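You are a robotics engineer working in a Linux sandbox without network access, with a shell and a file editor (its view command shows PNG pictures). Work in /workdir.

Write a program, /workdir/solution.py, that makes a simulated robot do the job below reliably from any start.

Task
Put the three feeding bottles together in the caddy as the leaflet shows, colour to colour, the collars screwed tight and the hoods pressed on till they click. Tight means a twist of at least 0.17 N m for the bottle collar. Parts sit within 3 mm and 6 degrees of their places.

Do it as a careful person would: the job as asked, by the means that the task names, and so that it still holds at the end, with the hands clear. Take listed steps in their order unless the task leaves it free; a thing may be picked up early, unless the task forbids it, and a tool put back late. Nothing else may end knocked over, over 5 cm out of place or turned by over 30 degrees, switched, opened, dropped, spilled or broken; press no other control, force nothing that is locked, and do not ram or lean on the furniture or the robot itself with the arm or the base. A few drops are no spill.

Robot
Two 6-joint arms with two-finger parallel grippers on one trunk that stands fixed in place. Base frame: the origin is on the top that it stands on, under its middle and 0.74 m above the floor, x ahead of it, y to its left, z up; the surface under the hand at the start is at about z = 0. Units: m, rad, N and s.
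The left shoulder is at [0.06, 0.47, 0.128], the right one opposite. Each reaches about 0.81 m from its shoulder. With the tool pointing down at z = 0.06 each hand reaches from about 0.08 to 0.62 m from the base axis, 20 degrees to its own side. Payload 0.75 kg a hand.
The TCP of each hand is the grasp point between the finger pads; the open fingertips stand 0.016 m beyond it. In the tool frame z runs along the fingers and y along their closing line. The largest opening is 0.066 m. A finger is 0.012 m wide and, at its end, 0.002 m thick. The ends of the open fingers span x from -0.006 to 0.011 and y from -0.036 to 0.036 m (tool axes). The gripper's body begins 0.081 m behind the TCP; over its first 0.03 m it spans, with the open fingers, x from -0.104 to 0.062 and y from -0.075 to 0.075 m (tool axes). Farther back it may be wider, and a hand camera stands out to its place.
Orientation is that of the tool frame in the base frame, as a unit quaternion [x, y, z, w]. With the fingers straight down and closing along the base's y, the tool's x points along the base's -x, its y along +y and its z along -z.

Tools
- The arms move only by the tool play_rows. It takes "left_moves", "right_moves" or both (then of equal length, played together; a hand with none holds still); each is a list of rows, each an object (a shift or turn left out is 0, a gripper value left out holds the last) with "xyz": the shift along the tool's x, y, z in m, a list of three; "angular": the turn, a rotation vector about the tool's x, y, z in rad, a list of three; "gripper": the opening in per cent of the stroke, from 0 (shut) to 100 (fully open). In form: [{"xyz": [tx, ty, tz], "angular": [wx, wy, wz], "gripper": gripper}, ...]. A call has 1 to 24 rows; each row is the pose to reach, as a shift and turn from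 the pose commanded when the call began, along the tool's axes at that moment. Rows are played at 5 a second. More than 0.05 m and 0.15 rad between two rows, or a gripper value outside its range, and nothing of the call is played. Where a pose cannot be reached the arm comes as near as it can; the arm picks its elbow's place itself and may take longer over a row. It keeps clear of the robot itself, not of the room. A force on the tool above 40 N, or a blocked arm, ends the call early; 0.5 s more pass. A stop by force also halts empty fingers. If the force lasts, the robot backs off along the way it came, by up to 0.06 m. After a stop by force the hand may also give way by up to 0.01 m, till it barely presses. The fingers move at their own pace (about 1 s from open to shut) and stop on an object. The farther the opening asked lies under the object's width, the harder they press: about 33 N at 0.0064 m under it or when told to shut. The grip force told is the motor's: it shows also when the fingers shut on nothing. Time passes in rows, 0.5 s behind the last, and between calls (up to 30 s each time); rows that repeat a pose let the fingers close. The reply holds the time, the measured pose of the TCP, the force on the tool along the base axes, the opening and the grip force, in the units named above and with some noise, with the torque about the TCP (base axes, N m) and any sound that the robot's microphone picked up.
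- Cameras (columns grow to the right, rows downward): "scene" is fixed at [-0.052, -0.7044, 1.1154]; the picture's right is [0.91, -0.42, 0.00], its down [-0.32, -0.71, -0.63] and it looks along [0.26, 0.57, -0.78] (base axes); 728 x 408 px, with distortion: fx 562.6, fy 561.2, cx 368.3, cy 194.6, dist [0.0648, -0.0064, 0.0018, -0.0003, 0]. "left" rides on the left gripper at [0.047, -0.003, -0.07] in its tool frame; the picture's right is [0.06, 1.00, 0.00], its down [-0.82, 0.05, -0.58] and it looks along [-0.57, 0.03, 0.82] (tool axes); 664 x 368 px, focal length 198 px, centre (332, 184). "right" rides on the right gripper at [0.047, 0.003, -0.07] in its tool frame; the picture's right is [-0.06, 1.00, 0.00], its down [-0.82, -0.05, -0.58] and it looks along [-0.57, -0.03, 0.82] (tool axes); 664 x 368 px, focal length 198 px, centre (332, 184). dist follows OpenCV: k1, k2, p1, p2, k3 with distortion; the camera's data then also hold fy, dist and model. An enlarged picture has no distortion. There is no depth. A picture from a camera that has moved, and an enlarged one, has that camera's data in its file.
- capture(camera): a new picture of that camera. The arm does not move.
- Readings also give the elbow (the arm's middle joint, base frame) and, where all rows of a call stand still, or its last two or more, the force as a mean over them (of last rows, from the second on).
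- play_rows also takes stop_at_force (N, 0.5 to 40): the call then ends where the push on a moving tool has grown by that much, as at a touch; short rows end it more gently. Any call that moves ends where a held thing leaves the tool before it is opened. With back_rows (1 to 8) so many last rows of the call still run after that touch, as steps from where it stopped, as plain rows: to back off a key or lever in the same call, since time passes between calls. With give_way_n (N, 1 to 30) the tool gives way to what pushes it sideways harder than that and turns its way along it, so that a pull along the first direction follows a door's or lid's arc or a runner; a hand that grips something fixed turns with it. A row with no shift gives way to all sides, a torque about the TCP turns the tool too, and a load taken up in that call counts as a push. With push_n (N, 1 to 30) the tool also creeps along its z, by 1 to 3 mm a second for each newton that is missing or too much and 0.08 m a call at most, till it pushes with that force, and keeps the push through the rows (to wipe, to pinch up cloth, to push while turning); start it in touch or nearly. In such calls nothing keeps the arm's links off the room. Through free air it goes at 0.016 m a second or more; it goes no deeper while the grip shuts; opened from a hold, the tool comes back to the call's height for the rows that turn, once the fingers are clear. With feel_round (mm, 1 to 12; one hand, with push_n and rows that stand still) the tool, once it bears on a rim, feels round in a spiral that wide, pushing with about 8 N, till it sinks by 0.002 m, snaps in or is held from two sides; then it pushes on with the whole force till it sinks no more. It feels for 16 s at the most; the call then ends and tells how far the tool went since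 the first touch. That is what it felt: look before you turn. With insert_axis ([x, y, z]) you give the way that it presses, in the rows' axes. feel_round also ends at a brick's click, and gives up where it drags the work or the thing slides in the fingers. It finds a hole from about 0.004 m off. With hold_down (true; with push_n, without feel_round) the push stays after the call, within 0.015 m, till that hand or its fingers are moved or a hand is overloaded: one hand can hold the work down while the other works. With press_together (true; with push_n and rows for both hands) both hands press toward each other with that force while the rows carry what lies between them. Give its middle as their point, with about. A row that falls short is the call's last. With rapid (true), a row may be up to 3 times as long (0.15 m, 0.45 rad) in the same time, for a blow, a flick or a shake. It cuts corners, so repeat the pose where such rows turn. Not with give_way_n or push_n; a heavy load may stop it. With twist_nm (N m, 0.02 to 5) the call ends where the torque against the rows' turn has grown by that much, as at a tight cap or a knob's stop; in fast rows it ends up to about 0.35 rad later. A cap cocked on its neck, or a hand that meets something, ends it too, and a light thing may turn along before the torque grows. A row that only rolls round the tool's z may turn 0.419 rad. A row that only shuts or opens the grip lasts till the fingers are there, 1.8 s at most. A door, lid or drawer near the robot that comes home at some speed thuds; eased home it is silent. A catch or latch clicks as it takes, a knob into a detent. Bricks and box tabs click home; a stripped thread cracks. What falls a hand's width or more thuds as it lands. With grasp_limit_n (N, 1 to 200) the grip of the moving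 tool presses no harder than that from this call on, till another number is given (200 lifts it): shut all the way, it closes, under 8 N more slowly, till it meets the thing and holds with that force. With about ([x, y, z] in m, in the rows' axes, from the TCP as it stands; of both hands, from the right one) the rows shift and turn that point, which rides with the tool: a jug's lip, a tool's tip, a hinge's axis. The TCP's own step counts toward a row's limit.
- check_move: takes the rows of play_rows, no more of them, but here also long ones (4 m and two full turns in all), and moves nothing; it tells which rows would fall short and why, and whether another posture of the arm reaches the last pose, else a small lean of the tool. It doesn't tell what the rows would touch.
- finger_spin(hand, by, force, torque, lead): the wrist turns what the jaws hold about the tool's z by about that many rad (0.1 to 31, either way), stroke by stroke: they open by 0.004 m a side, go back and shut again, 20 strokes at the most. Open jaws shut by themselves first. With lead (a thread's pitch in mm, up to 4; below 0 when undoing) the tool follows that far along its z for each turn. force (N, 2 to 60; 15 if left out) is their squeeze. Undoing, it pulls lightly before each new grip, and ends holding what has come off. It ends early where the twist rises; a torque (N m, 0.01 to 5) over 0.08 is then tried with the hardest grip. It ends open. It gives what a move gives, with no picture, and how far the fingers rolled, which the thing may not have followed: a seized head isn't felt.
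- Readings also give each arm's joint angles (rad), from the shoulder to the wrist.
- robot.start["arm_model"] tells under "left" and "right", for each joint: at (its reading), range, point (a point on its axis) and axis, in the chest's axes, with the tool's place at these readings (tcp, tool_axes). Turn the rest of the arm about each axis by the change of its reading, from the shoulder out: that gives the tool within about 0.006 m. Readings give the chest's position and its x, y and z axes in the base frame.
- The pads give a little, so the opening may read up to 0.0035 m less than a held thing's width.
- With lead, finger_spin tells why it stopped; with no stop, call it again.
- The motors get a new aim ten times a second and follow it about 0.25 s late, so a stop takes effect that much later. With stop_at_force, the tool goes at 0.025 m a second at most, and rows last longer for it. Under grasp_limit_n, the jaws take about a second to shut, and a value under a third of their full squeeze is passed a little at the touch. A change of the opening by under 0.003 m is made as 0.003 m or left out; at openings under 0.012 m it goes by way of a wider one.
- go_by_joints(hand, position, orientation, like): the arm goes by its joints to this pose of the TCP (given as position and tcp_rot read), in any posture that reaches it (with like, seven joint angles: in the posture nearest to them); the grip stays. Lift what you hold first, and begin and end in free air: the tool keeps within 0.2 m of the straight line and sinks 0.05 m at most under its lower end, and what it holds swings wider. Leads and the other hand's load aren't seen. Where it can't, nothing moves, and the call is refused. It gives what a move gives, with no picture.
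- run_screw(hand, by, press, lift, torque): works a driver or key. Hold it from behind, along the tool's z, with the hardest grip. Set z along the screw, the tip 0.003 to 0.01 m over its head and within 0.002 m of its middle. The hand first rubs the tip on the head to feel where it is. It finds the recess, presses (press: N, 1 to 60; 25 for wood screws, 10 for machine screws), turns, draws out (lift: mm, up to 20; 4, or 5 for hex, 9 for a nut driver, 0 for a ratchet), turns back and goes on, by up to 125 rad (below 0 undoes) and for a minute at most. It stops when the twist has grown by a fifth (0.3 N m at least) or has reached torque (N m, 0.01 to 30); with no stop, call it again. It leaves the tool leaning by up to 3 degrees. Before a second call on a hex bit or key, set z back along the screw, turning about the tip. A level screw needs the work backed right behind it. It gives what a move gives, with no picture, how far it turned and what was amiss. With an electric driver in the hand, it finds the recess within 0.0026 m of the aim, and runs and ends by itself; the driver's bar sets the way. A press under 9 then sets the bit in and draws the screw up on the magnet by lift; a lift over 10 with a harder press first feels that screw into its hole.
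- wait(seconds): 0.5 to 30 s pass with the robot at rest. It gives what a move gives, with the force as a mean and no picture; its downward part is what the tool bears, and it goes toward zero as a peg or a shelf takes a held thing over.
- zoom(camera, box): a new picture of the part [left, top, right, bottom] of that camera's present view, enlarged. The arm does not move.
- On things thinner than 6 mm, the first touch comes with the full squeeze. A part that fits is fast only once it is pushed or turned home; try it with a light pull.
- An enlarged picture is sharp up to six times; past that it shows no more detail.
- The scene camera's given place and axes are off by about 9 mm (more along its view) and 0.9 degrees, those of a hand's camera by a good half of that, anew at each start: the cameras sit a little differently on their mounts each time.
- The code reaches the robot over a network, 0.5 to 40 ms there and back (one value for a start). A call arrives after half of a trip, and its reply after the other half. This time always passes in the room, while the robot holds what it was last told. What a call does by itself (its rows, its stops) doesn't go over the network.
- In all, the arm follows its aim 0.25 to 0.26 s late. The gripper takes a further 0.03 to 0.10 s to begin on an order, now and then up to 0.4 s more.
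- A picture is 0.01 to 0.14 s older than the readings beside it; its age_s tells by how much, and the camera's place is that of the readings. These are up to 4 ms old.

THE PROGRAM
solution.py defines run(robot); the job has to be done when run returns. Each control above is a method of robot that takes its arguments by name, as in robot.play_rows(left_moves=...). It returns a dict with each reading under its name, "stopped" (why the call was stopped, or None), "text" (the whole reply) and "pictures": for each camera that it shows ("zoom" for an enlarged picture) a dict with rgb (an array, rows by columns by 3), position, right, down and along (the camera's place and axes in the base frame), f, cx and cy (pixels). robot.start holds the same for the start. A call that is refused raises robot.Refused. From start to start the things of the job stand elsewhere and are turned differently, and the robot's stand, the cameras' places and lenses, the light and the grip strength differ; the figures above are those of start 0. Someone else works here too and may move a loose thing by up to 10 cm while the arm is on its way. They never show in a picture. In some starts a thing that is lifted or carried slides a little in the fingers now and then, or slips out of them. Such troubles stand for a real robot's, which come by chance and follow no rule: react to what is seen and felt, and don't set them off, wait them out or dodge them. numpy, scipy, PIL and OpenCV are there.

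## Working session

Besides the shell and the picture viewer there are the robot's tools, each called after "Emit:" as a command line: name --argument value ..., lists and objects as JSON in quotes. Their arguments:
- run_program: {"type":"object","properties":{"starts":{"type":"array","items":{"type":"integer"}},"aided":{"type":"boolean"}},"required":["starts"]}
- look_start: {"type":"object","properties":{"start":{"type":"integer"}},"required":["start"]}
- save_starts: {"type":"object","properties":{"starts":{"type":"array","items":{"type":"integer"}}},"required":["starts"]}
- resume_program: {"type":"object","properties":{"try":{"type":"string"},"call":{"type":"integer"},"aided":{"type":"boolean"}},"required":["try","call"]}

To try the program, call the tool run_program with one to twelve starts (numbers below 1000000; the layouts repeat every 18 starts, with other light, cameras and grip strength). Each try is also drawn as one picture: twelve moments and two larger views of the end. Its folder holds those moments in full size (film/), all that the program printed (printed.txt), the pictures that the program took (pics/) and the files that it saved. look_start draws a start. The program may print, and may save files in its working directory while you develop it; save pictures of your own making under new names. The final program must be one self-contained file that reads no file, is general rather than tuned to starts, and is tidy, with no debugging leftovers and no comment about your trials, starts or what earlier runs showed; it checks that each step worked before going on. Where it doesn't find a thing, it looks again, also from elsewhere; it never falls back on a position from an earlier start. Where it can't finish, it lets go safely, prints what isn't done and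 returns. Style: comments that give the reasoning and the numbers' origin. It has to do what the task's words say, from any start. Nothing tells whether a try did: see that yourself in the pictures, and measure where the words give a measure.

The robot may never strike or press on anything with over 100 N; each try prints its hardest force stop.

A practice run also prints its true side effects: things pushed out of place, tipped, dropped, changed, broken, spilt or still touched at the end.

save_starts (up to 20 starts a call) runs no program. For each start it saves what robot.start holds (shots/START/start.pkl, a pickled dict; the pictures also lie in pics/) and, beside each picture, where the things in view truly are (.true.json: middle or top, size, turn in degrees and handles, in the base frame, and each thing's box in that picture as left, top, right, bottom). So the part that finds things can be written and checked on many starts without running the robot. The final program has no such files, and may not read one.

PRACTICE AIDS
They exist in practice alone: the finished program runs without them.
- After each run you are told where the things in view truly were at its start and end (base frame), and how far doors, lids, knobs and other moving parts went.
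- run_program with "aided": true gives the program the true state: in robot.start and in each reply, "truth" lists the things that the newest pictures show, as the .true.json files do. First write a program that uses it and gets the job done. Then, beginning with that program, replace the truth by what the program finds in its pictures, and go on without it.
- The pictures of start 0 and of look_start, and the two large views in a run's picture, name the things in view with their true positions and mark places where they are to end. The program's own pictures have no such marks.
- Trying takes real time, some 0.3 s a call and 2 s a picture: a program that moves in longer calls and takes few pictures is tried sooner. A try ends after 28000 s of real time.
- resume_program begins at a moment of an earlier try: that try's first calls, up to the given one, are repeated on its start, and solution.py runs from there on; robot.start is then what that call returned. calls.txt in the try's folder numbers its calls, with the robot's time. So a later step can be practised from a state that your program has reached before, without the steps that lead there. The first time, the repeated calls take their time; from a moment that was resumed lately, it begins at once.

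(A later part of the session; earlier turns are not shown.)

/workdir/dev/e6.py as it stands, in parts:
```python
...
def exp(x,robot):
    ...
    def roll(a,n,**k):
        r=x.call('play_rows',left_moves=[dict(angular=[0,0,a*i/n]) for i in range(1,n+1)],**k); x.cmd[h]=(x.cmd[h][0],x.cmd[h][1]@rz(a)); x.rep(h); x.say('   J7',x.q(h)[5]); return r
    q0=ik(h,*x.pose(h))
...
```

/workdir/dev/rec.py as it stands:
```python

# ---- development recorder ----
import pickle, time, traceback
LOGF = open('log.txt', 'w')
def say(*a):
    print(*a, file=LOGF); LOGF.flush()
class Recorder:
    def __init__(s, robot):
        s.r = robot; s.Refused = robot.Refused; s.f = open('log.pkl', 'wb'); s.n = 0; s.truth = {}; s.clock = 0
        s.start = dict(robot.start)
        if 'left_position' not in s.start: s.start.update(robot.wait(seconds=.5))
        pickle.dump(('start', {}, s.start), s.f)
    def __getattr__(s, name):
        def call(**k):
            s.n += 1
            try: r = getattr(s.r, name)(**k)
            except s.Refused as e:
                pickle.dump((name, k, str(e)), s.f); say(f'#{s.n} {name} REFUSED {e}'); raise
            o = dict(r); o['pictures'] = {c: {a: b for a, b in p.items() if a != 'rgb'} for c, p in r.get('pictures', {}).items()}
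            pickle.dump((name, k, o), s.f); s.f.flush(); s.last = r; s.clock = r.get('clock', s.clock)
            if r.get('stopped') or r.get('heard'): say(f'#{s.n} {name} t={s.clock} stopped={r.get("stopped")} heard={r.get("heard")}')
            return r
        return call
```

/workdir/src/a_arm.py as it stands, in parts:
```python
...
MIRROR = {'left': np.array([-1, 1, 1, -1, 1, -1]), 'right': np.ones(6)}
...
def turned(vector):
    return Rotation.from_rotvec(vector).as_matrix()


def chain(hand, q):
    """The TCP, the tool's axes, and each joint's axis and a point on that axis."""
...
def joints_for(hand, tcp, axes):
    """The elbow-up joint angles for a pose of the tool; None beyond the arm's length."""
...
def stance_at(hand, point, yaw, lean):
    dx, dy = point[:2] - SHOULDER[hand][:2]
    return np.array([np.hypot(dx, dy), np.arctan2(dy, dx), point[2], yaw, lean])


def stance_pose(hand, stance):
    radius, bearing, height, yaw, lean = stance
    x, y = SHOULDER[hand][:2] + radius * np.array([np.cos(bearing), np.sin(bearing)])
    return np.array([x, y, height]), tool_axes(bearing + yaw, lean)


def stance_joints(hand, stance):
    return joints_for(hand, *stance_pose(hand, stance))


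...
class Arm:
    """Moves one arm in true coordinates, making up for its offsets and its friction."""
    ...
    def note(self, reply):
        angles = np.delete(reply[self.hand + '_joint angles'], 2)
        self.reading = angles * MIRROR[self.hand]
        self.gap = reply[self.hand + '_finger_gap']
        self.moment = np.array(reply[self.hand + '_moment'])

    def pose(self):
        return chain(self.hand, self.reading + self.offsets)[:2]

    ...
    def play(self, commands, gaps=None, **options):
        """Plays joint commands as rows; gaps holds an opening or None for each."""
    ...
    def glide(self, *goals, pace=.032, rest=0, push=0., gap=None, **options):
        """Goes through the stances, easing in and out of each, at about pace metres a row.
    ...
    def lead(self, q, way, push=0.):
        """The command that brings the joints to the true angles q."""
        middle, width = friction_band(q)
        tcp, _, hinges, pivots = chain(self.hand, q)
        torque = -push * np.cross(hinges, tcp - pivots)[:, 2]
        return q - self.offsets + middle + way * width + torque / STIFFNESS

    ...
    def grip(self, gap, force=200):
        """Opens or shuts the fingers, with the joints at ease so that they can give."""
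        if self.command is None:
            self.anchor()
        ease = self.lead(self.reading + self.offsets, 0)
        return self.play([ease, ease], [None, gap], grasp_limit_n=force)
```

View /workdir/view/m.png

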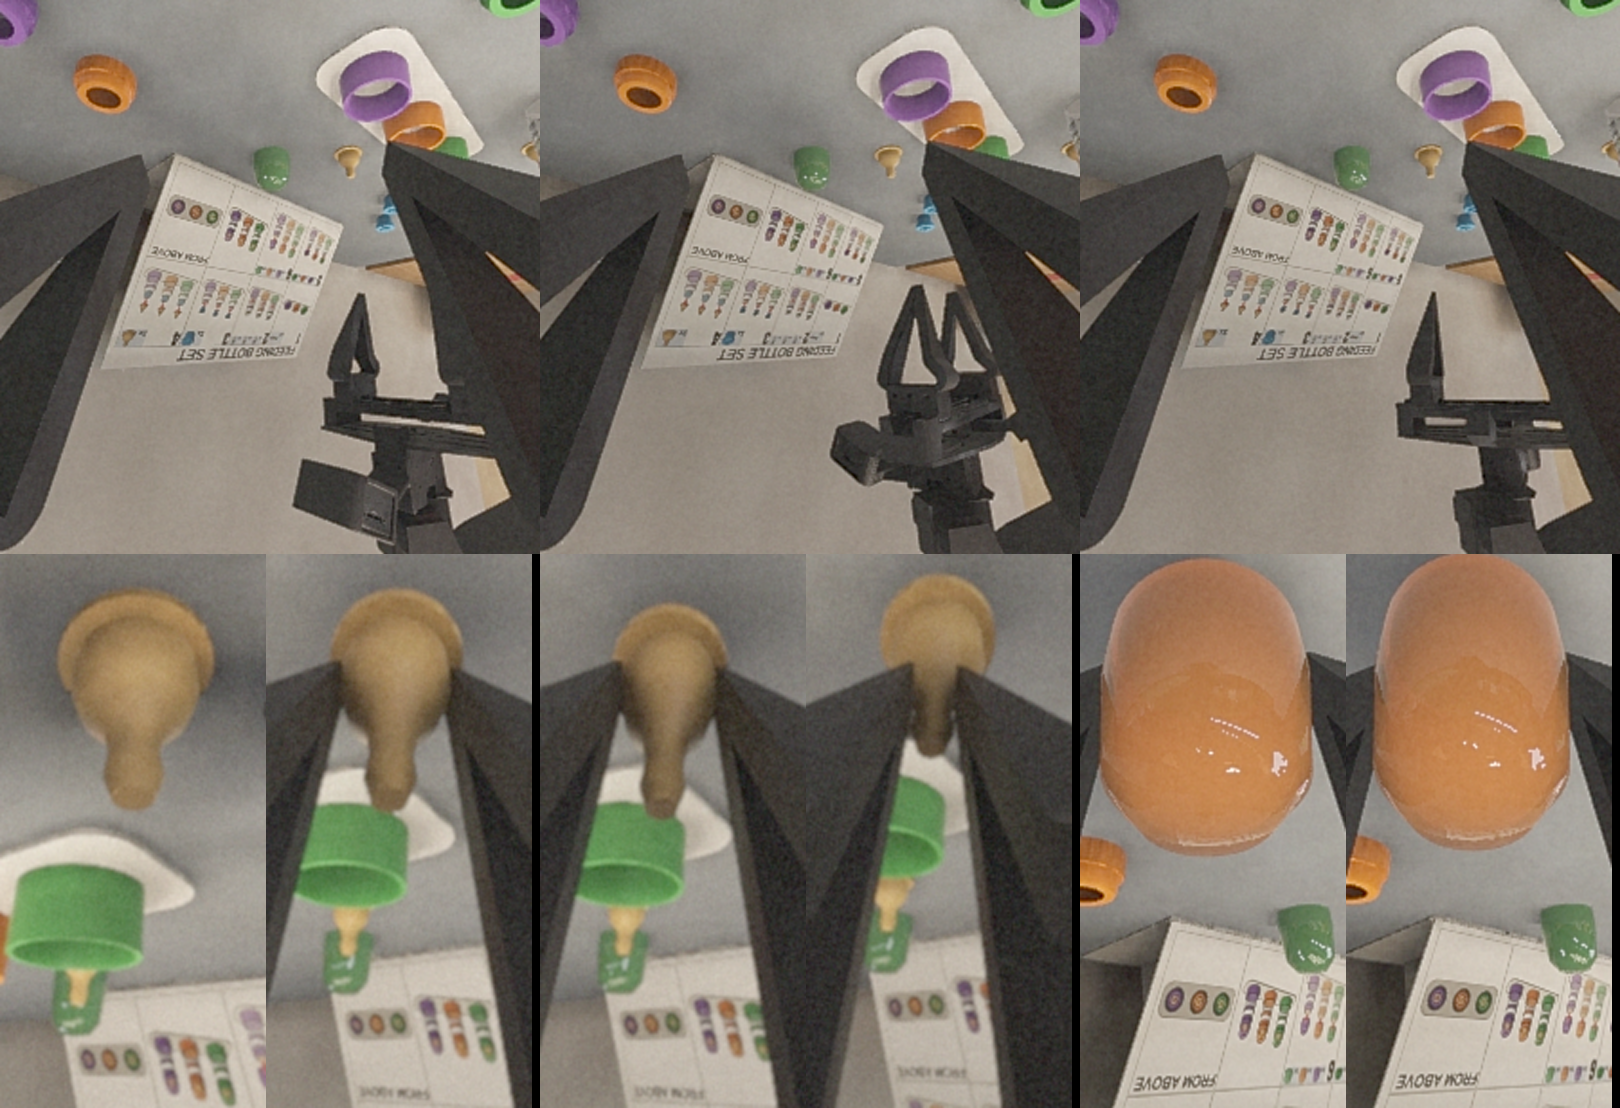

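```bash
cd /workdir && cat > dev/util.py <<'EOF'
import pickle,glob,cv2,numpy as np,sys
np.set_printoptions(suppress=True,linewidth=220,precision=4)
def load(d,pics=True):
    f=open(f'{d}/log.pkl','rb'); L=[]
    while True:
        try: L.append(pickle.load(f))
        except Exception: break
    fs=[x for x in sorted(glob.glob(f'{d}/pics/*.png')) if not x.split('/')[-1].startswith('000')]; k=0
    for e in L[1:]:
        if isinstance(e[2],dict):
            for c,p in e[2]['pictures'].items():
                if k<len(fs): p['file']=fs[k]; k+=1
                if pics: p['rgb']=np.ascontiguousarray(cv2.imread(p['file'])[...,::-1])
    return L
def mont(ims,cols=2,out='view/m.png',labels=None,scale=1.):
    ims=[cv2.resize(i,None,fx=scale,fy=scale,interpolation=cv2.INTER_AREA) if scale!=1 else i for i in ims]
    H=max(i.shape[0] for i in ims);W=max(i.shape[1] for i in ims); rows=-(-len(ims)//cols)
    M=np.zeros((H*rows,W*cols,3),np.uint8)
    for k,i in enumerate(ims):
        M[(k//cols)*H:(k//cols)*H+i.shape[0],(k%cols)*W:(k%cols)*W+i.shape[1]]=i
        if labels: cv2.putText(M,str(labels[k]),((k%cols)*W+4,(k//cols)*H+16),0,.5,(0,255,255),1)
    cv2.imwrite(out,M)
EOF
cat > /tmp/a.py <<'EOF'
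exec(open('dev/util.py').read()); exec(open('src/a_arm.py').read())
OFF={'left':np.array([-.76,-5.28,10.49,-9.66,-25.3,83.27])*1e-3,'right':np.array([-8.81,-1.85,3.2,17.91,3.93,-17.21])*1e-3}
L=load('runs/013_start0'); rq=lambda r,h:np.delete(r[h+'_joint angles'],2)*MIRROR[h]
ims=[]
boxes=[((-.006,.011),(.033,.036),.016),((-.02,.02),(.033,.05),-.035),((-.035,.035),(.033,.06),-.065),((-.04,.04),(-.075,.075),-.081),((-.04,.04),(-.075,.075),-.115),((-.104,-.05),(-.03,.03),-.1),((-.104,-.05),(-.03,.03),-.17),((-.04,.04),(-.04,.04),-.2)]
for i in(5,7,9):
    r=L[i-1][2]; pic=L[i][2]['pictures']['right']; q=rq(r,'right'); p0,R0=chain('right',q)[:2]; p1,R1=chain('right',q+OFF['right'])[:2]
    eye=p1+R1@(R0.T@(pic['position']-p0)+np.array([.76,.14,-3.16])*1e-3); C=R1@turned(np.array([-7.19,-14.39,-.19])*1e-3)@R0.T@np.column_stack([pic['right'],pic['down'],pic['along']])
    p,R=chain('left',rq(r,'left')+OFF['left'])[:2]; im=cv2.resize((255*(pic['rgb'][...,::-1]/255.)**.6).astype(np.uint8),None,fx=4,fy=4,interpolation=cv2.INTER_CUBIC)
    for (xa,xb),(ya,yb),z in boxes:
      for sg in(1,-1):
        P=p+np.array([[xa,sg*ya,z],[xb,sg*ya,z],[xb,sg*yb,z],[xa,sg*yb,z]])@R.T; Q=(P-eye)@C; uv=(Q[:,:2]/Q[:,2:]*pic['f']+[pic['cx'],pic['cy']])*4
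        cv2.polylines(im,[uv.astype(np.int32)],True,(0,255,255) if xa>-.1 else (255,0,255),1)
    ims.append(im[840:,1300:1900])
mont(ims,3)
for i,e in enumerate(L[1:],1):
    if e[0]=='play_rows' and 11<i<42:
        h=[k for k in e[1] if 'moves' in k][0][:-6]; print(i,len(e[1][h+'_moves']),e[2]['clock'],chain(h,rq(e[2],h)+OFF[h])[0],(rq(e[2],h)+OFF[h]).round(3),e[2][h+'_finger_gap'])
for z in(.024,.025,.054): print(stance_joints('left',stance_at('left',np.array([.259,.317,z]),0,.25)).round(3))
EOF
python3 /tmp/a.py
```

```text
12 6 28.7 [0.2599 0.3165 0.0701] [-0.655 -0.351  2.511 -0.001  0.729 -0.004] 0.066
13 4 30.0 [0.2599 0.3166 0.0249] [-0.655 -0.218  2.591  0.     0.514  0.001] 0.066
14 2 31.0 [0.2586 0.3175 0.0232] [-0.655 -0.214  2.593 -0.001  0.516  0.001] 0.066
16 2 34.5 [0.2591 0.3181 0.0232] [-0.65  -0.214  2.593 -0.005  0.516  0.013] 0.0262
18 5 36.1 [0.2593 0.3175 0.0535] [-0.65  -0.309  2.544 -0.007  0.657  0.011] 0.0242
20 4 37.5 [0.2617 0.3171 0.0253] [-0.647 -0.214  2.584 -0.005  0.521  0.015] 0.0242
21 2 38.9 [0.2628 0.3178 0.0252] [-0.643 -0.213  2.584 -0.003  0.518  0.015] 0.0497
22 2 39.8 [0.2625 0.3168 0.0253] [-0.645 -0.213  2.584 -0.008  0.516  0.017] 0.0497
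23 2 40.7 [0.2607 0.3177 0.0239] [-0.649 -0.213  2.59  -0.001  0.514  0.006] 0.0497
24 2 41.7 [0.2595 0.3175 0.0235] [-0.654 -0.213  2.591  0.002  0.516 -0.004] 0.0497
26 2 44.8 [0.2601 0.3176 0.0238] [-0.65  -0.213  2.59  -0.003  0.516  0.006] 0.024
28 5 46.4 [0.2591 0.3161 0.0519] [-0.662 -0.3    2.542  0.007  0.654 -0.011] 0.024
30 4 47.8 [0.2599 0.3157 0.0267] [-0.655 -0.221  2.584 -0.007  0.528  0.008] 0.024
31 2 49.1 [0.2593 0.3164 0.0263] [-0.657 -0.22   2.584  0.     0.532  0.001] 0.0499
32 2 50.0 [0.2599 0.3168 0.0253] [-0.654 -0.22   2.591 -0.001  0.516 -0.001] 0.0499
33 2 51.0 [0.2587 0.3172 0.0241] [-0.654 -0.216  2.591 -0.005  0.52   0.008] 0.0499
35 2 53.6 [0.2588 0.3177 0.0236] [-0.652 -0.214  2.591 -0.005  0.52   0.01 ] 0.024
37 5 55.2 [0.2582 0.316  0.0541] [-0.664 -0.31   2.542  0.006  0.661 -0.013] 0.0214
39 4 56.6 [0.2593 0.315  0.0253] [-0.662 -0.216  2.586  0.002  0.521 -0.004] 0.0214
40 2 58.0 [0.259  0.3145 0.0253] [-0.668 -0.216  2.586  0.011  0.521 -0.02 ] 0.0502
41 2 58.9 [0.2564 0.316  0.0394] [-0.668 -0.27   2.57   0.006  0.596 -0.011] 0.0502
[-0.655 -0.216  2.593  0.     0.515 -0.   ]
[-0.655 -0.22   2.591  0.     0.52  -0.   ]
[-0.655 -0.311  2.544  0.     0.659 -0.   ]
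```

View /workdir/view/m.png

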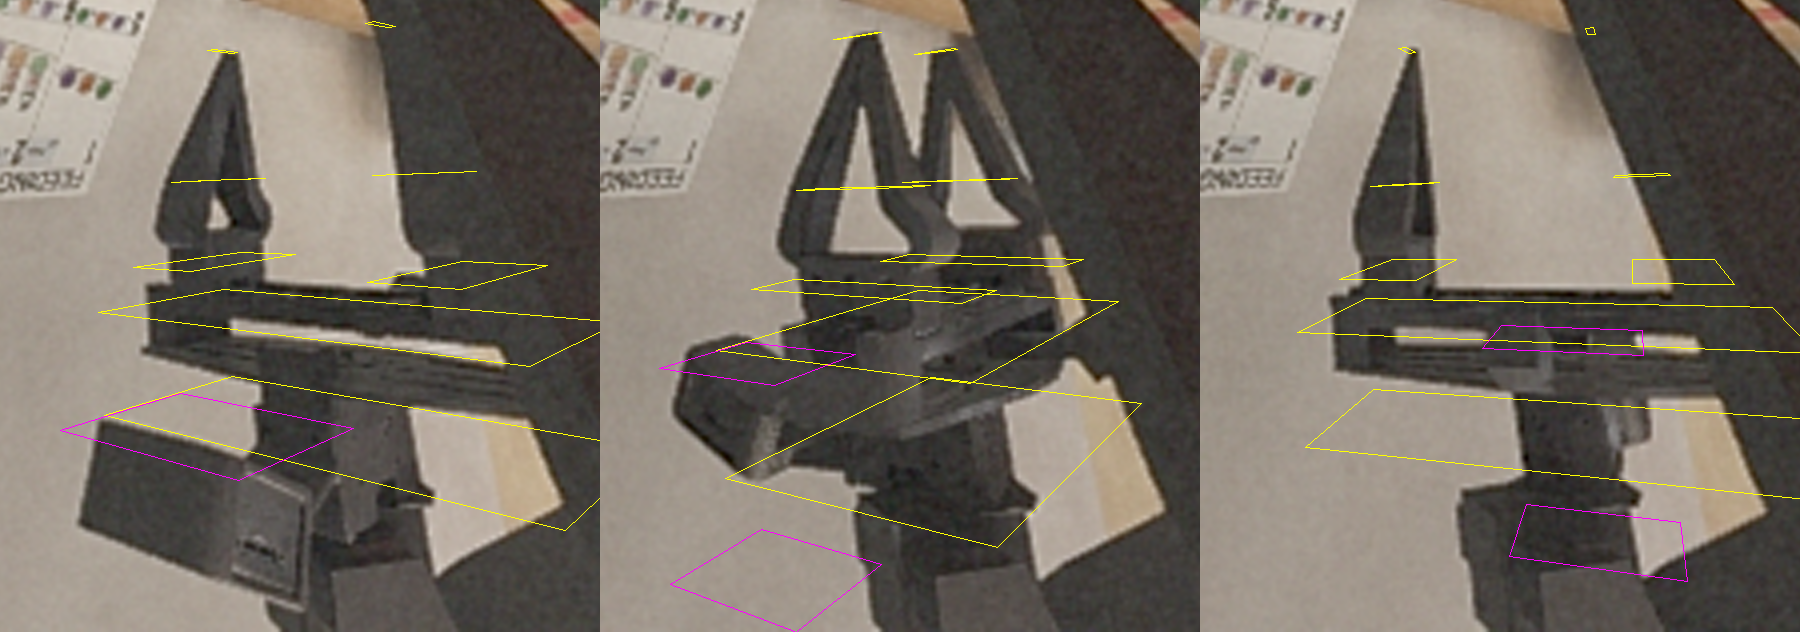

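```bash
cd /workdir && cat > /tmp/a.py <<'EOF'
exec(open('dev/util.py').read()); exec(open('src/a_arm.py').read())
L=load('runs/013_start0',False); rq=lambda r,h:np.delete(r[h+'_joint angles'],2)*MIRROR[h]
h='left'; cmd=None
for i,e in enumerate(L[1:],1):
    if e[0]=='go_by_joints' and e[1]['hand']==h: cmd=(np.array(e[1]['position']),Rotation.from_quat(e[1]['orientation']).as_matrix())
    if e[0]=='play_rows' and h+'_moves' in e[1]:
        r=e[2]; row=e[1][h+'_moves'][-1]; cmd=(cmd[0]+cmd[1]@row['xyz'],cmd[1]@turned(row['angular'])); qc=joints_for(h,*cmd)
        qp=joints_for(h,np.array(r[h+'_position']),Rotation.from_quat(r[h+'_tcp_rot']).as_matrix())
        print(i,len(e[1][h+'_moves']),r['clock'],'cmd-read',((qc-rq(r,h))*1e3).round(0),'pose-joint',((qp-rq(r,h))*1e3).round(0),r[h+'_joint angles'][2],r[h+'_finger_gap'],r[h+'_wrist_force'])
print(L[16][2]['text'][-600:])
EOF
python3 /tmp/a.py
```

```text
4 19 9.4 cmd-read [ -1. -23.  14.  -0. -13.   3.] pose-joint [-0. -5.  8.  1. -5.  0.] 0.0 0.066 [-13.0, 17.4, -8.0]
6 19 13.8 cmd-read [ -1. -44.   0.  -0.  -4.  -6.] pose-joint [ 1. -4.  7.  1. -4. -1.] 0.0 0.066 [7.4, -9.0, 1.1]
8 17 17.8 cmd-read [ -1. -32. -26.  -0.   8.  -3.] pose-joint [-1.  2. -6.  0.  4. -0.] 0.0 0.066 [-5.0, 7.4, -9.3]
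11 24 26.9 cmd-read [  1. -16.  -1.  -0.  -2.   2.] pose-joint [ 1. -0.  1. -2. -2.  0.] 0.0 0.066 [8.6, -7.2, 4.9]
12 6 28.7 cmd-read [-1.  1.  2.  1. -3.  4.] pose-joint [-2.  1.  0.  1. -2. -4.] 0.0 0.066 [-0.2, -1.7, 7.2]
13 4 30.0 cmd-read [-1.  5.  2. -3. -5.  2.] pose-joint [-2. -0. -0.  1.  1. -3.] 0.0 0.066 [1.8, -2.0, 7.1]
14 2 31.0 cmd-read [-3.  1.  0.  3.  1. -4.] pose-joint [-2. -0.  0.  2. -1. -2.] 0.0 0.066 [0.7, -2.1, 6.1]
16 2 34.5 cmd-read [ -5.  -8.  -6.   4.  -2. -12.] pose-joint [ 1. -2.  2. -1. -2. -2.] 0.0 0.0262 [3.0, -2.0, -0.3]
18 5 36.1 cmd-read [ -8. -21. -14.   9.   3. -14.] pose-joint [ 0.  1.  1.  0. -1.  1.] 0.0 0.0242 [0.1, 0.9, -8.6]
20 4 37.5 cmd-read [-11.  -2.   8.   7.  -7. -18.] pose-joint [-0.  0. -1. -1.  1. -2.] 0.0 0.0242 [0.7, -3.8, 7.4]
21 2 38.9 cmd-read [-4. -9. -6. -2.  1.  0.] pose-joint [-1.  1.  1.  2. -3. -2.] 0.0 0.0497 [-1.5, -0.1, 1.0]
22 2 39.8 cmd-read [-13. -22.   9.  10.  -7. -20.] pose-joint [-2.  1.  1.  3.  1. -4.] 0.0 0.0497 [9.3, -5.0, -1.7]
23 2 40.7 cmd-read [ -9. -22.   3.   3.  -1.  -9.] pose-joint [ 1. -1.  1. -2. -2. -0.] 0.0 0.0497 [9.4, -4.8, -0.6]
24 2 41.7 cmd-read [ -4. -22.   2.   0.   1.   1.] pose-joint [-0.  0.  0.  0. -2. -0.] 0.0 0.0497 [9.1, -5.4, -6.1]
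26 2 44.8 cmd-read [ -4.  -8.  -5.   5.  -2. -10.] pose-joint [-2. -0.  1.  3. -1. -4.] 0.0 0.024 [-0.9, -2.7, 0.3]
28 5 46.4 cmd-read [  4. -30. -12.  -5.   6.   8.] pose-joint [-1. -0.  1.  1. -3. -1.] 0.0 0.024 [0.7, 0.9, -11.7]
30 4 47.8 cmd-read [  2.   5.   8.   4. -14.  -5.] pose-joint [-1.  0. -0.  1. -0. -2.] 0.0 0.024 [0.9, -2.5, 8.1]
31 2 49.1 cmd-read [ 2. -9. -6. -7. -6.  7.] pose-joint [ 1.  0.  0. -1. -0.  2.] 0.0 0.0499 [1.0, 1.4, -6.6]
32 2 50.0 cmd-read [-2.  7.  2.  3. -7. -2.] pose-joint [ 2.  0. -0. -2. -0.  1.] 0.0 0.0499 [2.5, -0.1, 7.7]
33 2 51.0 cmd-read [-4.  3.  2.  2. -7. -5.] pose-joint [-0. -1.  1.  1. -2. -3.] 0.0 0.0499 [-1.2, 1.8, 3.1]
35 2 53.6 cmd-read [ -2. -10.  -6.  -0.  -2.  -2.] pose-joint [-1. -2.  1.  0. -3. -2.] 0.0 0.024 [-0.6, -0.9, 0.0]
37 5 55.2 cmd-read [  6. -20. -12.  -4.  -1.  10.] pose-joint [-0.  0.  1. -0. -2. -0.] 0.0 0.0214 [-3.0, 1.4, -9.4]
39 4 56.6 cmd-read [ 9. -0.  6. -5. -7.  7.] pose-joint [ 0. -1.  1. -1. -1. -0.] 0.0 0.0214 [1.6, -1.0, 7.5]
40 2 58.0 cmd-read [ 6. -8. -6. -9. -2. 16.] pose-joint [-0. -0.  1.  3. -2. -3.] 0.0 0.0502 [0.1, 2.2, -1.4]
41 2 58.9 cmd-read [ 15. -18. -16.  -9.  -1.  14.] pose-joint [ 1.  0.  0. -1.  0. -1.] 0.0 0.0502 [-1.6, -0.8, -11.2]
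42 2 59.8 cmd-read [  6.  -3. -11.   2.  -6.  -3.] pose-joint [-0.  1. -0.  0. -0. -1.] 0.0 0.0502 [-10.3, 5.8, 1.1]
43 2 60.8 cmd-read [  6. -25.   3.  -2.  -2.   5.] pose-joint [ 2. -0.  1. -2. -1.  3.] 0.0 0.0502 [6.4, -5.3, -4.9]
45 2 64.9 cmd-read [ 0. -8. -4. -2. -4.  3.] pose-joint [-0. -0.  2.  1. -2. -2.] 0.0 0.0091 [-0.7, -0.6, -0.6]
47 5 66.5 cmd-read [ -8. -18. -14.   2.  -3.  -8.] pose-joint [ 1. -0. -0. -0. -0.  1.] 0.0 0.0096 [1.3, -1.0, -9.3]
49 4 67.9 cmd-read [ -6.   1.   5.   3. -11.  -2.] pose-joint [ 1. -2.  1. -4. -1.  3.] 0.0 0.0096 [2.4, -0.2, 6.7]
50 2 69.4 cmd-read [ 2. -8. -9. -7.  1.  9.] pose-joint [ 0.  0. -0.  2. -1. -4.] 0.0 0.0499 [3.1, 0.5, -0.9]
51 2 70.4 cmd-read [ -8.   1.   3.   7.  -9. -10.] pose-joint [ 0.  1.  0. -1. -1.  2.] 0.0 0.0499 [-0.8, 0.4, 6.6]
53 2 71.9 cmd-read [  0. -10.  -6.   2.  -2.   0.] pose-joint [ 1. -1.  0. -2. -2.  5.] 0.0 0.0067 [-0.9, -1.7, 0.7]
55 5 73.5 cmd-read [  1. -21. -17.  -0.   2.   3.] pose-joint [-1.  2. -0.  0. -1.  0.] 0.0 0.0067 [1.7, 1.1, -9.7]
57 4 74.9 cmd-read [ 4. -2.  4.  1. -8.  2.] pose-joint [-1. -2.  2.  1. -2. -3.] 0.0 0.0067 [0.9, -1.6, 6.7]
58 2 76.4 cmd-read [ 0. -8. -6. -3.  2.  2.] pose-joint [-1. -1.  2. -1. -1. -1.] 0.0 0.0499 [-2.5, 1.9, -1.8]
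59 6 78.2 cmd-read [  5. -17. -24.   1.   6.  -0.] pose-joint [ 1. -1.  2. -2. -2.  1.] 0.0 0.0499 [0.6, 0.5, -8.7]
sp_force: 8.4
left_joint angles: [0.649, -0.209, 0.0, 2.583, -0.005, 0.541, 0.07]
left_elbow: [0.0571, 0.4721, 0.4339]
right_position: [0.3496, -0.5623, 0.2501]
right_tcp_rot: [0.154, 0.988, -0.009, 0.002]
right_wrist_force: [-1.7, 0.8, -0.6]
right_moment: [0.02, -0.13, 0.04]
right_finger_gap: 0.066
right_grasp_force: 0.1
right_joint angles: [-0.297, -0.187, 0.0, 1.703, -0.019, 1.618, 0.012]
right_elbow: [0.0629, -0.4712, 0.4339]
left joints allow a turn about the tool's z of: [3.142, -2.967]
chest position: [-0.0, -0.0002, 0.128]
chest axes: [[1.0, 0.0, 0.0], [0.0, 1.0, 0.0], [0.0, 0.0, 1.0]]
```

```bash
cd /workdir && cat > dev/e9.py <<'EOF'
def run(robot):
    robot=Recorder(robot); L=Arm(robot,'left')
    def rep(tag,goal=None):
        qc=joints_for('left',*L.command); e='' if goal is None else ((L.pose()[0]-stance_pose('left',goal)[0])*1e3).round(1)
        say(robot.n,tag,robot.clock,((qc-L.reading)*1e3).round(0),e)
    for r,b in((.25,.3),(.47,.1)):
        A=np.array([r,b,.2,0,.25]); L.glide(A,rest=2); rep('at',A); z=.03 if r<.3 else .13
        A[2]=z; B=A+[0,0,.03,0,0]; L.glide(B); rep('at',B)
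        for i in range(3):
            L.glide(A,pace=.01); rep('down',A); L.glide(B); rep('up',B)
        L.glide(A,pace=.01); rep('down',A)
        for i in range(3): L.note(robot.wait(seconds=1)); rep('wait',A)
        for i in range(3): L.play([L.lead(L.reading,0)]*2); rep('ease',A)
        for i in range(2):
            L.grip(.03,4); rep('shut',A); L.glide(B); rep('up',B); L.glide(A,pace=.01); rep('down',A); L.grip(.06); rep('open',A)
        L.glide(np.array([r,b,.2,0,.25]))
EOF
cat src/a_arm.py dev/rec.py dev/e9.py > solution.py
```

```text
(no output)
```

Emit:
run_program --starts '[13]' --aided true

```text
start 13: the program ran to its end; ended at 72 s after 49 calls; force stops 0; side effects: none; picture: runs/014_start13/film.png
truly, at the start (base frame, m): bottle caddy middle [0.229, 0.026, 0.017], turned 1.0 degrees; vented feeding bottle middle [0.34, 0.246, 0.056], turned 175.0 degrees; bottle vent middle [0.248, 0.247, 0.016], turned 69.0 degrees; bottle teat middle [0.456, 0.25, 0.019], turned 19.0 degrees; vented feeding bottle middle [0.483, 0.071, 0.056], turned -173.0 degrees; bottle vent middle [0.289, 0.484, 0.016], turned -21.0 degrees; bottle teat middle [0.254, -0.132, 0.019], turned -50.0 degrees; vented feeding bottle middle [0.131, 0.196, 0.056], turned 155.0 degrees; bottle vent middle [0.446, 0.351, 0.016], turned 5.0 degrees; bottle teat middle [0.448, -0.134, 0.019], turned -3.0 degrees; bottle collar middle [0.393, -0.315, 0.013], turned 52.0 degrees; bottle hood middle [0.436, -0.01, 0.025], turned 88.0 degrees; bottle collar middle [0.389, -0.224, 0.013], turned 101.0 degrees; bottle hood middle [0.287, -0.383, 0.025], turned 91.0 degrees; bottle collar middle [0.267, -0.22, 0.013], turned 83.0 degrees; bottle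 hood middle [0.457, -0.423, 0.025], turned -137.0 degrees
truly, at the end (base frame, m): bottle caddy middle [0.229, 0.026, 0.017], turned 1.0 degrees; vented feeding bottle middle [0.34, 0.246, 0.056], turned 175.0 degrees; bottle vent middle [0.248, 0.247, 0.016], turned 69.0 degrees; bottle teat middle [0.456, 0.25, 0.019], turned 19.0 degrees; vented feeding bottle middle [0.483, 0.071, 0.056], turned -173.0 degrees; bottle vent middle [0.287, 0.482, 0.016], turned -18.0 degrees; bottle teat middle [0.254, -0.132, 0.019], turned -50.0 degrees; vented feeding bottle middle [0.131, 0.196, 0.056], turned 155.0 degrees; bottle vent middle [0.446, 0.351, 0.016], turned 5.0 degrees; bottle teat middle [0.448, -0.134, 0.019], turned -3.0 degrees; bottle collar middle [0.393, -0.315, 0.013], turned 52.0 degrees; bottle hood middle [0.436, -0.01, 0.025], turned 88.0 degrees; bottle collar middle [0.389, -0.224, 0.013], turned 101.0 degrees; bottle hood middle [0.287, -0.383, 0.025], turned 91.0 degrees; bottle collar middle [0.267, -0.22, 0.013], turned 83.0 degrees; bottle hood middle [0.457, -0.423, 0.025], turned -137.0 degrees
```

```bash
cd /workdir && d=$(ls -d runs/* | tail -1); cat $d/log.txt | tr -s ' '
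```

```text
2 at 5.9 [ 5. -19. 3. -6. -5. 6.] [0.7 0. 0.9]
3 at 7.6 [ 3. 2. 3. -2. -5. 2.] [ 0.8 -0.3 0.2]
4 down 9.2 [ 3. 2. 5. -0. -2. 0.] [2.2 0.7 0.9]
5 up 10.1 [ -2. -18. -18. 2. 9. -0.] [-0.4 0.1 -1. ]
6 down 11.4 [-0. 4. 3. 3. -6. 1.] [ 0.9 -0. 0.7]
7 up 12.3 [ 2. -24. -11. -5. 2. 10.] [ 0.2 0.7 -0.8]
8 down 13.7 [ -3. 2. 7. 3. -13. -7.] [ 1. -0. 0.9]
9 up 14.6 [ -2. -20. -13. 5. 4. -8.] [ 0.3 0.3 -0.3]
10 down 15.9 [-1. 4. 0. 3. -2. -1.] [ 0.6 -0.3 0.1]
11 wait 17.4 [-1. 4. 0. 3. -2. -1.] [ 0.6 -0.3 0.1]
12 wait 18.9 [-1. 4. -2. 3. -0. -1.] [ 0.2 -0.5 -0.3]
13 wait 20.5 [-3. 4. -2. 3. 1. -1.] [ 0.2 0.1 -0.3]
14 ease 21.4 [ 0. -8. -6. -3. -3. 1.] [ 0.1 0.4 -0.3]
15 ease 22.3 [ 2. -8. -6. -2. -3. 4.] [ 0.2 0.1 -0.3]
16 ease 23.2 [-0. -8. -6. -0. -3. 0.] [ 0.2 0.1 -0.3]
17 shut 26.2 [ 1. -8. -4. -2. -3. 0.] [1. 0.3 0.3]
18 up 27.1 [ -0. -17. -16. 0. 6. -5.] [-0.2 -0. -0.3]
19 down 28.4 [-0. -0. 0. 3. -0. -8.] [ 0.5 -0.2 -0.8]
20 open 29.8 [-0. -8. -6. -1. -2. 2.] [ 0.5 -0.1 -0.8]
21 shut 32.6 [-2. -8. -5. 5. -2. -7.] [ 0.9 0. -0.5]
22 up 33.5 [ 5. -18. -18. -2. 6. 2.] [-0.7 -0.9 -1.1]
23 down 34.8 [-1. -0. 1. 5. -0. -5.] [ 0.7 0.7 -0.5]
24 open 36.2 [-0. -8. -6. 0. -2. 2.] [ 0.7 0.7 -0.5]
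26 at 40.8 [ -4. -8. -11. 0. -0. -0.] [ 0.3 0.5 -1.5]
27 at 42.0 [ 1. -7. 3. -0. -10. 3.] [-0.1 -0.5 -0.8]
28 down 43.3 [ 1. -6. 5. -2. -10. -2.] [ 0.5 -0.1 0.2]
29 up 44.2 [ -3. -36. -16. 6. 2. -8.] [-0.9 0.8 0.5]
30 down 45.7 [-1. -6. 3. -0. -9. -3.] [ 0.2 -0.5 -0.4]
31 up 46.7 [ 2. -42. -13. -0. -0. -2.] [-0.3 0.4 -1.4]
32 down 48.0 [-1. -5. 0. -0. -3. -6.] [ 0.4 0.5 -0.7]
33 up 48.9 [ -1. -36. -18. 5. 3. -5.] [-1. -0.9 -0.1]
34 down 50.3 [ 4. -6. 5. -0. -9. -2.] [ 0.7 -0.4 0.2]
35 wait 51.8 [ 4. -6. 2. -0. -5. -2.] [ 0.7 -0.4 -0.6]
36 wait 53.3 [ 2. -6. 0. -0. -5. -2.] [ 0.1 0.5 -1.3]
37 wait 54.8 [ 2. -8. -2. -0. -5. -2.] [-0.5 0.4 -2.9]
38 ease 55.7 [ -0. -22. -6. 0. -2. -0.] [-0.5 0.4 -2.9]
39 ease 56.6 [ -0. -22. -4. 0. -2. -0.] [ 0.1 0.5 -2.2]
40 ease 57.6 [ 0. -22. -6. -0. -2. 0.] [ 0.1 0.5 -2.2]
41 shut 60.3 [ 0. -22. -6. -2. -2. 0.] [ 0. 0.8 -2.2]
42 up 61.4 [ -3. -36. -18. 2. 7. -6.] [-0.3 0.1 0. ]
43 down 63.0 [ 1. -5. 3. -2. -7. -5.] [ 0.5 -0.1 0.1]
44 open 64.3 [ 0. -22. -6. -0. -0. 0.] [ 0.9 -0. 0.2]
45 shut 67.0 [ -0. -22. -6. -0. -2. 0.] [ 0.9 -0. 0.2]
46 up 68.0 [ 1. -40. -14. 1. 2. -5.] [-0.2 -0.1 -0.7]
47 down 69.3 [ 1. -3. -2. -3. -3. -5.] [-0.1 0. -0.4]
48 open 70.6 [ -0. -22. -6. -0. -1. 0.] [ 0.1 0.1 -0.4]
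```

```bash
cd /workdir && cat > /tmp/a.py <<'EOF'
exec(open('dev/util.py').read()); exec(open('src/a_arm.py').read())
rq=lambda r,h:np.delete(r[h+'_joint angles'],2)*MIRROR[h]
L=pickle.load(open('runs/008_start0/log.pkl','rb')); h='left'; o=[]
for i,e in enumerate(L):
    if e[0]=='play_rows' and h+'_moves' in e[1]:
        d=((joints_for(h,*e[5][h])-rq(e[2],h))*1e3).round(0).astype(int); o.append(f"{i}:{d[[0,3,5]].tolist()}g{e[2][h+'_finger_gap']*1e3:.0f}")
print(' '.join(o).replace(', ',','))
L=load('runs/013_start0',False); h='right'; o=[]
for i,e in enumerate(L[1:],1):
    if e[0]=='go_by_joints' and e[1]['hand']==h: cmd=(np.array(e[1]['position']),Rotation.from_quat(e[1]['orientation']).as_matrix())
    if e[0]=='play_rows' and h+'_moves' in e[1]:
        r=e[2]; row=e[1][h+'_moves'][-1]; cmd=(cmd[0]+cmd[1]@row['xyz'],cmd[1]@turned(row['angular'])); d=((joints_for(h,*cmd)-rq(r,h))*1e3).round(0).astype(int); o.append(f"{i}:{d[[0,3,5]].tolist()}g{e[2][h+'_finger_gap']*1e3:.0f}")
print(' '.join(o).replace(', ',','))
for i in(16,20,22,41): print(i,[{k:np.round(v,4).tolist() for k,v in r.items()} for r in L[i][1]['left_moves']])
EOF
python3 /tmp/a.py
```

```text
4:[11,-7,11]g66 5:[4,-7,7]g66 6:[6,-9,15]g66 8:[6,-9,15]g50 10:[2,-2,0]g50 11:[0,-9,11]g50 13:[3,-3,7]g50 14:[1,0,0]g50 16:[1,-2,5]g50 17:[2,-7,11]g50 18:[1,-3,4]g50 19:[0,-2,-3]g50 20:[-2,0,-6]g50 21:[-5,0,1]g50 23:[-2,-2,1]g66 24:[1,1,1]g66 26:[4,-2,0]g53 27:[0,-9,11]g53 28:[0,-9,7]g53 29:[1,-5,6]g53 31:[1,-2,7]g34 33:[-6,1,-3]g34 34:[-9,3,-6]g34 36:[-2,-2,1]g34 38:[1,-2,0]g34 39:[-4,2,-6]g34 40:[-5,3,-4]g34 41:[0,-2,2]g34 43:[3,-9,-1]g53 44:[0,0,-6]g53 46:[-6,5,-10]g47 47:[6,2,8]g47 48:[9,-5,14]g47 49:[8,-2,11]g47 51:[8,-13,18]g18 53:[-6,5,-3]g18 54:[-10,2,-3]g18 56:[-7,3,-2]g18 57:[-5,2,-1]g18 58:[-2,0,3]g18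 60:[1,-5,7]g18 61:[1,-5,-1]g18 62:[0,0,-6]g18 64:[-2,4,-6]g46 65:[-2,3,-6]g46 68:[-1,-3,6]g66 69:[3,3,6]g66 70:[5,-2,6]g66 71:[5,-3,4]g66 73:[2,-2,-1]g50 75:[0,0,0]g50 76:[5,0,4]g50 78:[3,0,1]g50 80:[1,0,1]g50 81:[2,0,-1]g50 82:[0,0,-1]g50 83:[-3,1,-1]g50 84:[0,1,-1]g50 85:[0,1,-1]g50
2:[-3,4,0]g66 10:[1,-1,8]g66 60:[4,-2,8]g66 61:[5,-4,4]g66 62:[5,-1,0]g66 63:[3,3,-3]g66 65:[-2,2,0]g50 67:[5,-4,3]g50 69:[1,-1,1]g50 70:[0,-1,2]g66 71:[-4,6,-6]g66 73:[0,-1,5]g49 75:[1,-1,-1]g48 77:[1,2,4]g48 78:[0,2,-2]g66 79:[1,-2,-4]g66 81:[0,5,-7]g45 83:[-1,4,0]g45 85:[3,-5,11]g45 86:[0,1,0]g66
16 [{'xyz': [-0.0049, 0.0001, -0.003], 'angular': [0.0024, -0.0184, -0.0018]}, {'xyz': [-0.0049, 0.0001, -0.003], 'angular': [0.0024, -0.0184, -0.0018], 'gripper': 0.0}]
20 [{'xyz': [0.0088, 0.001, 0.0125], 'angular': [-0.0016, 0.0289, 0.0014]}, {'xyz': [0.0113, 0.0009, 0.022], 'angular': [-0.0012, 0.0288, 0.0013]}, {'xyz': [0.0139, 0.0007, 0.0316], 'angular': [-0.0009, 0.0287, 0.0013]}, {'xyz': [0.015, 0.0006, 0.0359], 'angular': [-0.0007, 0.0287, 0.0012]}]
22 [{'xyz': [0.0017, -0.0011, -0.0009], 'angular': [0.0025, -0.0084, -0.0056]}, {'xyz': [0.0032, -0.0019, -0.0006], 'angular': [-0.0004, -0.0072, -0.0011]}]
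41 [{'xyz': [-0.005, 0.0005, -0.0111], 'angular': [0.0014, -0.0139, -0.0057]}, {'xyz': [-0.0059, 0.0015, -0.0186], 'angular': [0.001, -0.0134, -0.0065]}]
```

```bash
cd /workdir && cat > dev/e10.py <<'EOF'
SURVEY=[(.17,.22,.30,0,.1),(.33,.22,.30,0,.3),(.43,.25,.29,-.3,.35),(.38,.38,.28,-1.57,.2),(.30,.50,.28,.5,.15)]
def run(robot):
    robot=Recorder(robot)
    for hand,sg in(('left',1),('right',-1)):
        A=Arm(robot,hand)
        for x,y,z,head,lean in SURVEY:
            s=stance_at(hand,np.array([x,sg*y,z]),0,lean); s[3]=sg*head-s[1]; A.glide(s,rest=2); robot.capture(camera=hand)
        A.glide(np.array([.3,sg*.3,.27,0,0]),rest=2); robot.capture(camera=hand)
    p=robot.start['pictures']['scene']; P=np.array([[x,y,0] for x in(.05,.7) for y in(-.6,.65)]); Q=(P-p['position'])@np.column_stack([p['right'],p['down'],p['along']]); uv=Q[:,:2]/Q[:,2:]*p['f']+[p['cx'],p['cy']]
    H,W=p['rgb'].shape[:2]; box=np.r_[np.maximum(uv.min(0),0),np.minimum(uv.max(0),[W,H])].astype(int).tolist(); say(box)
    robot.zoom(camera='scene',box=box)
EOF
cat src/a_arm.py dev/rec.py dev/e10.py > solution.py
```

```text
(no output)
```

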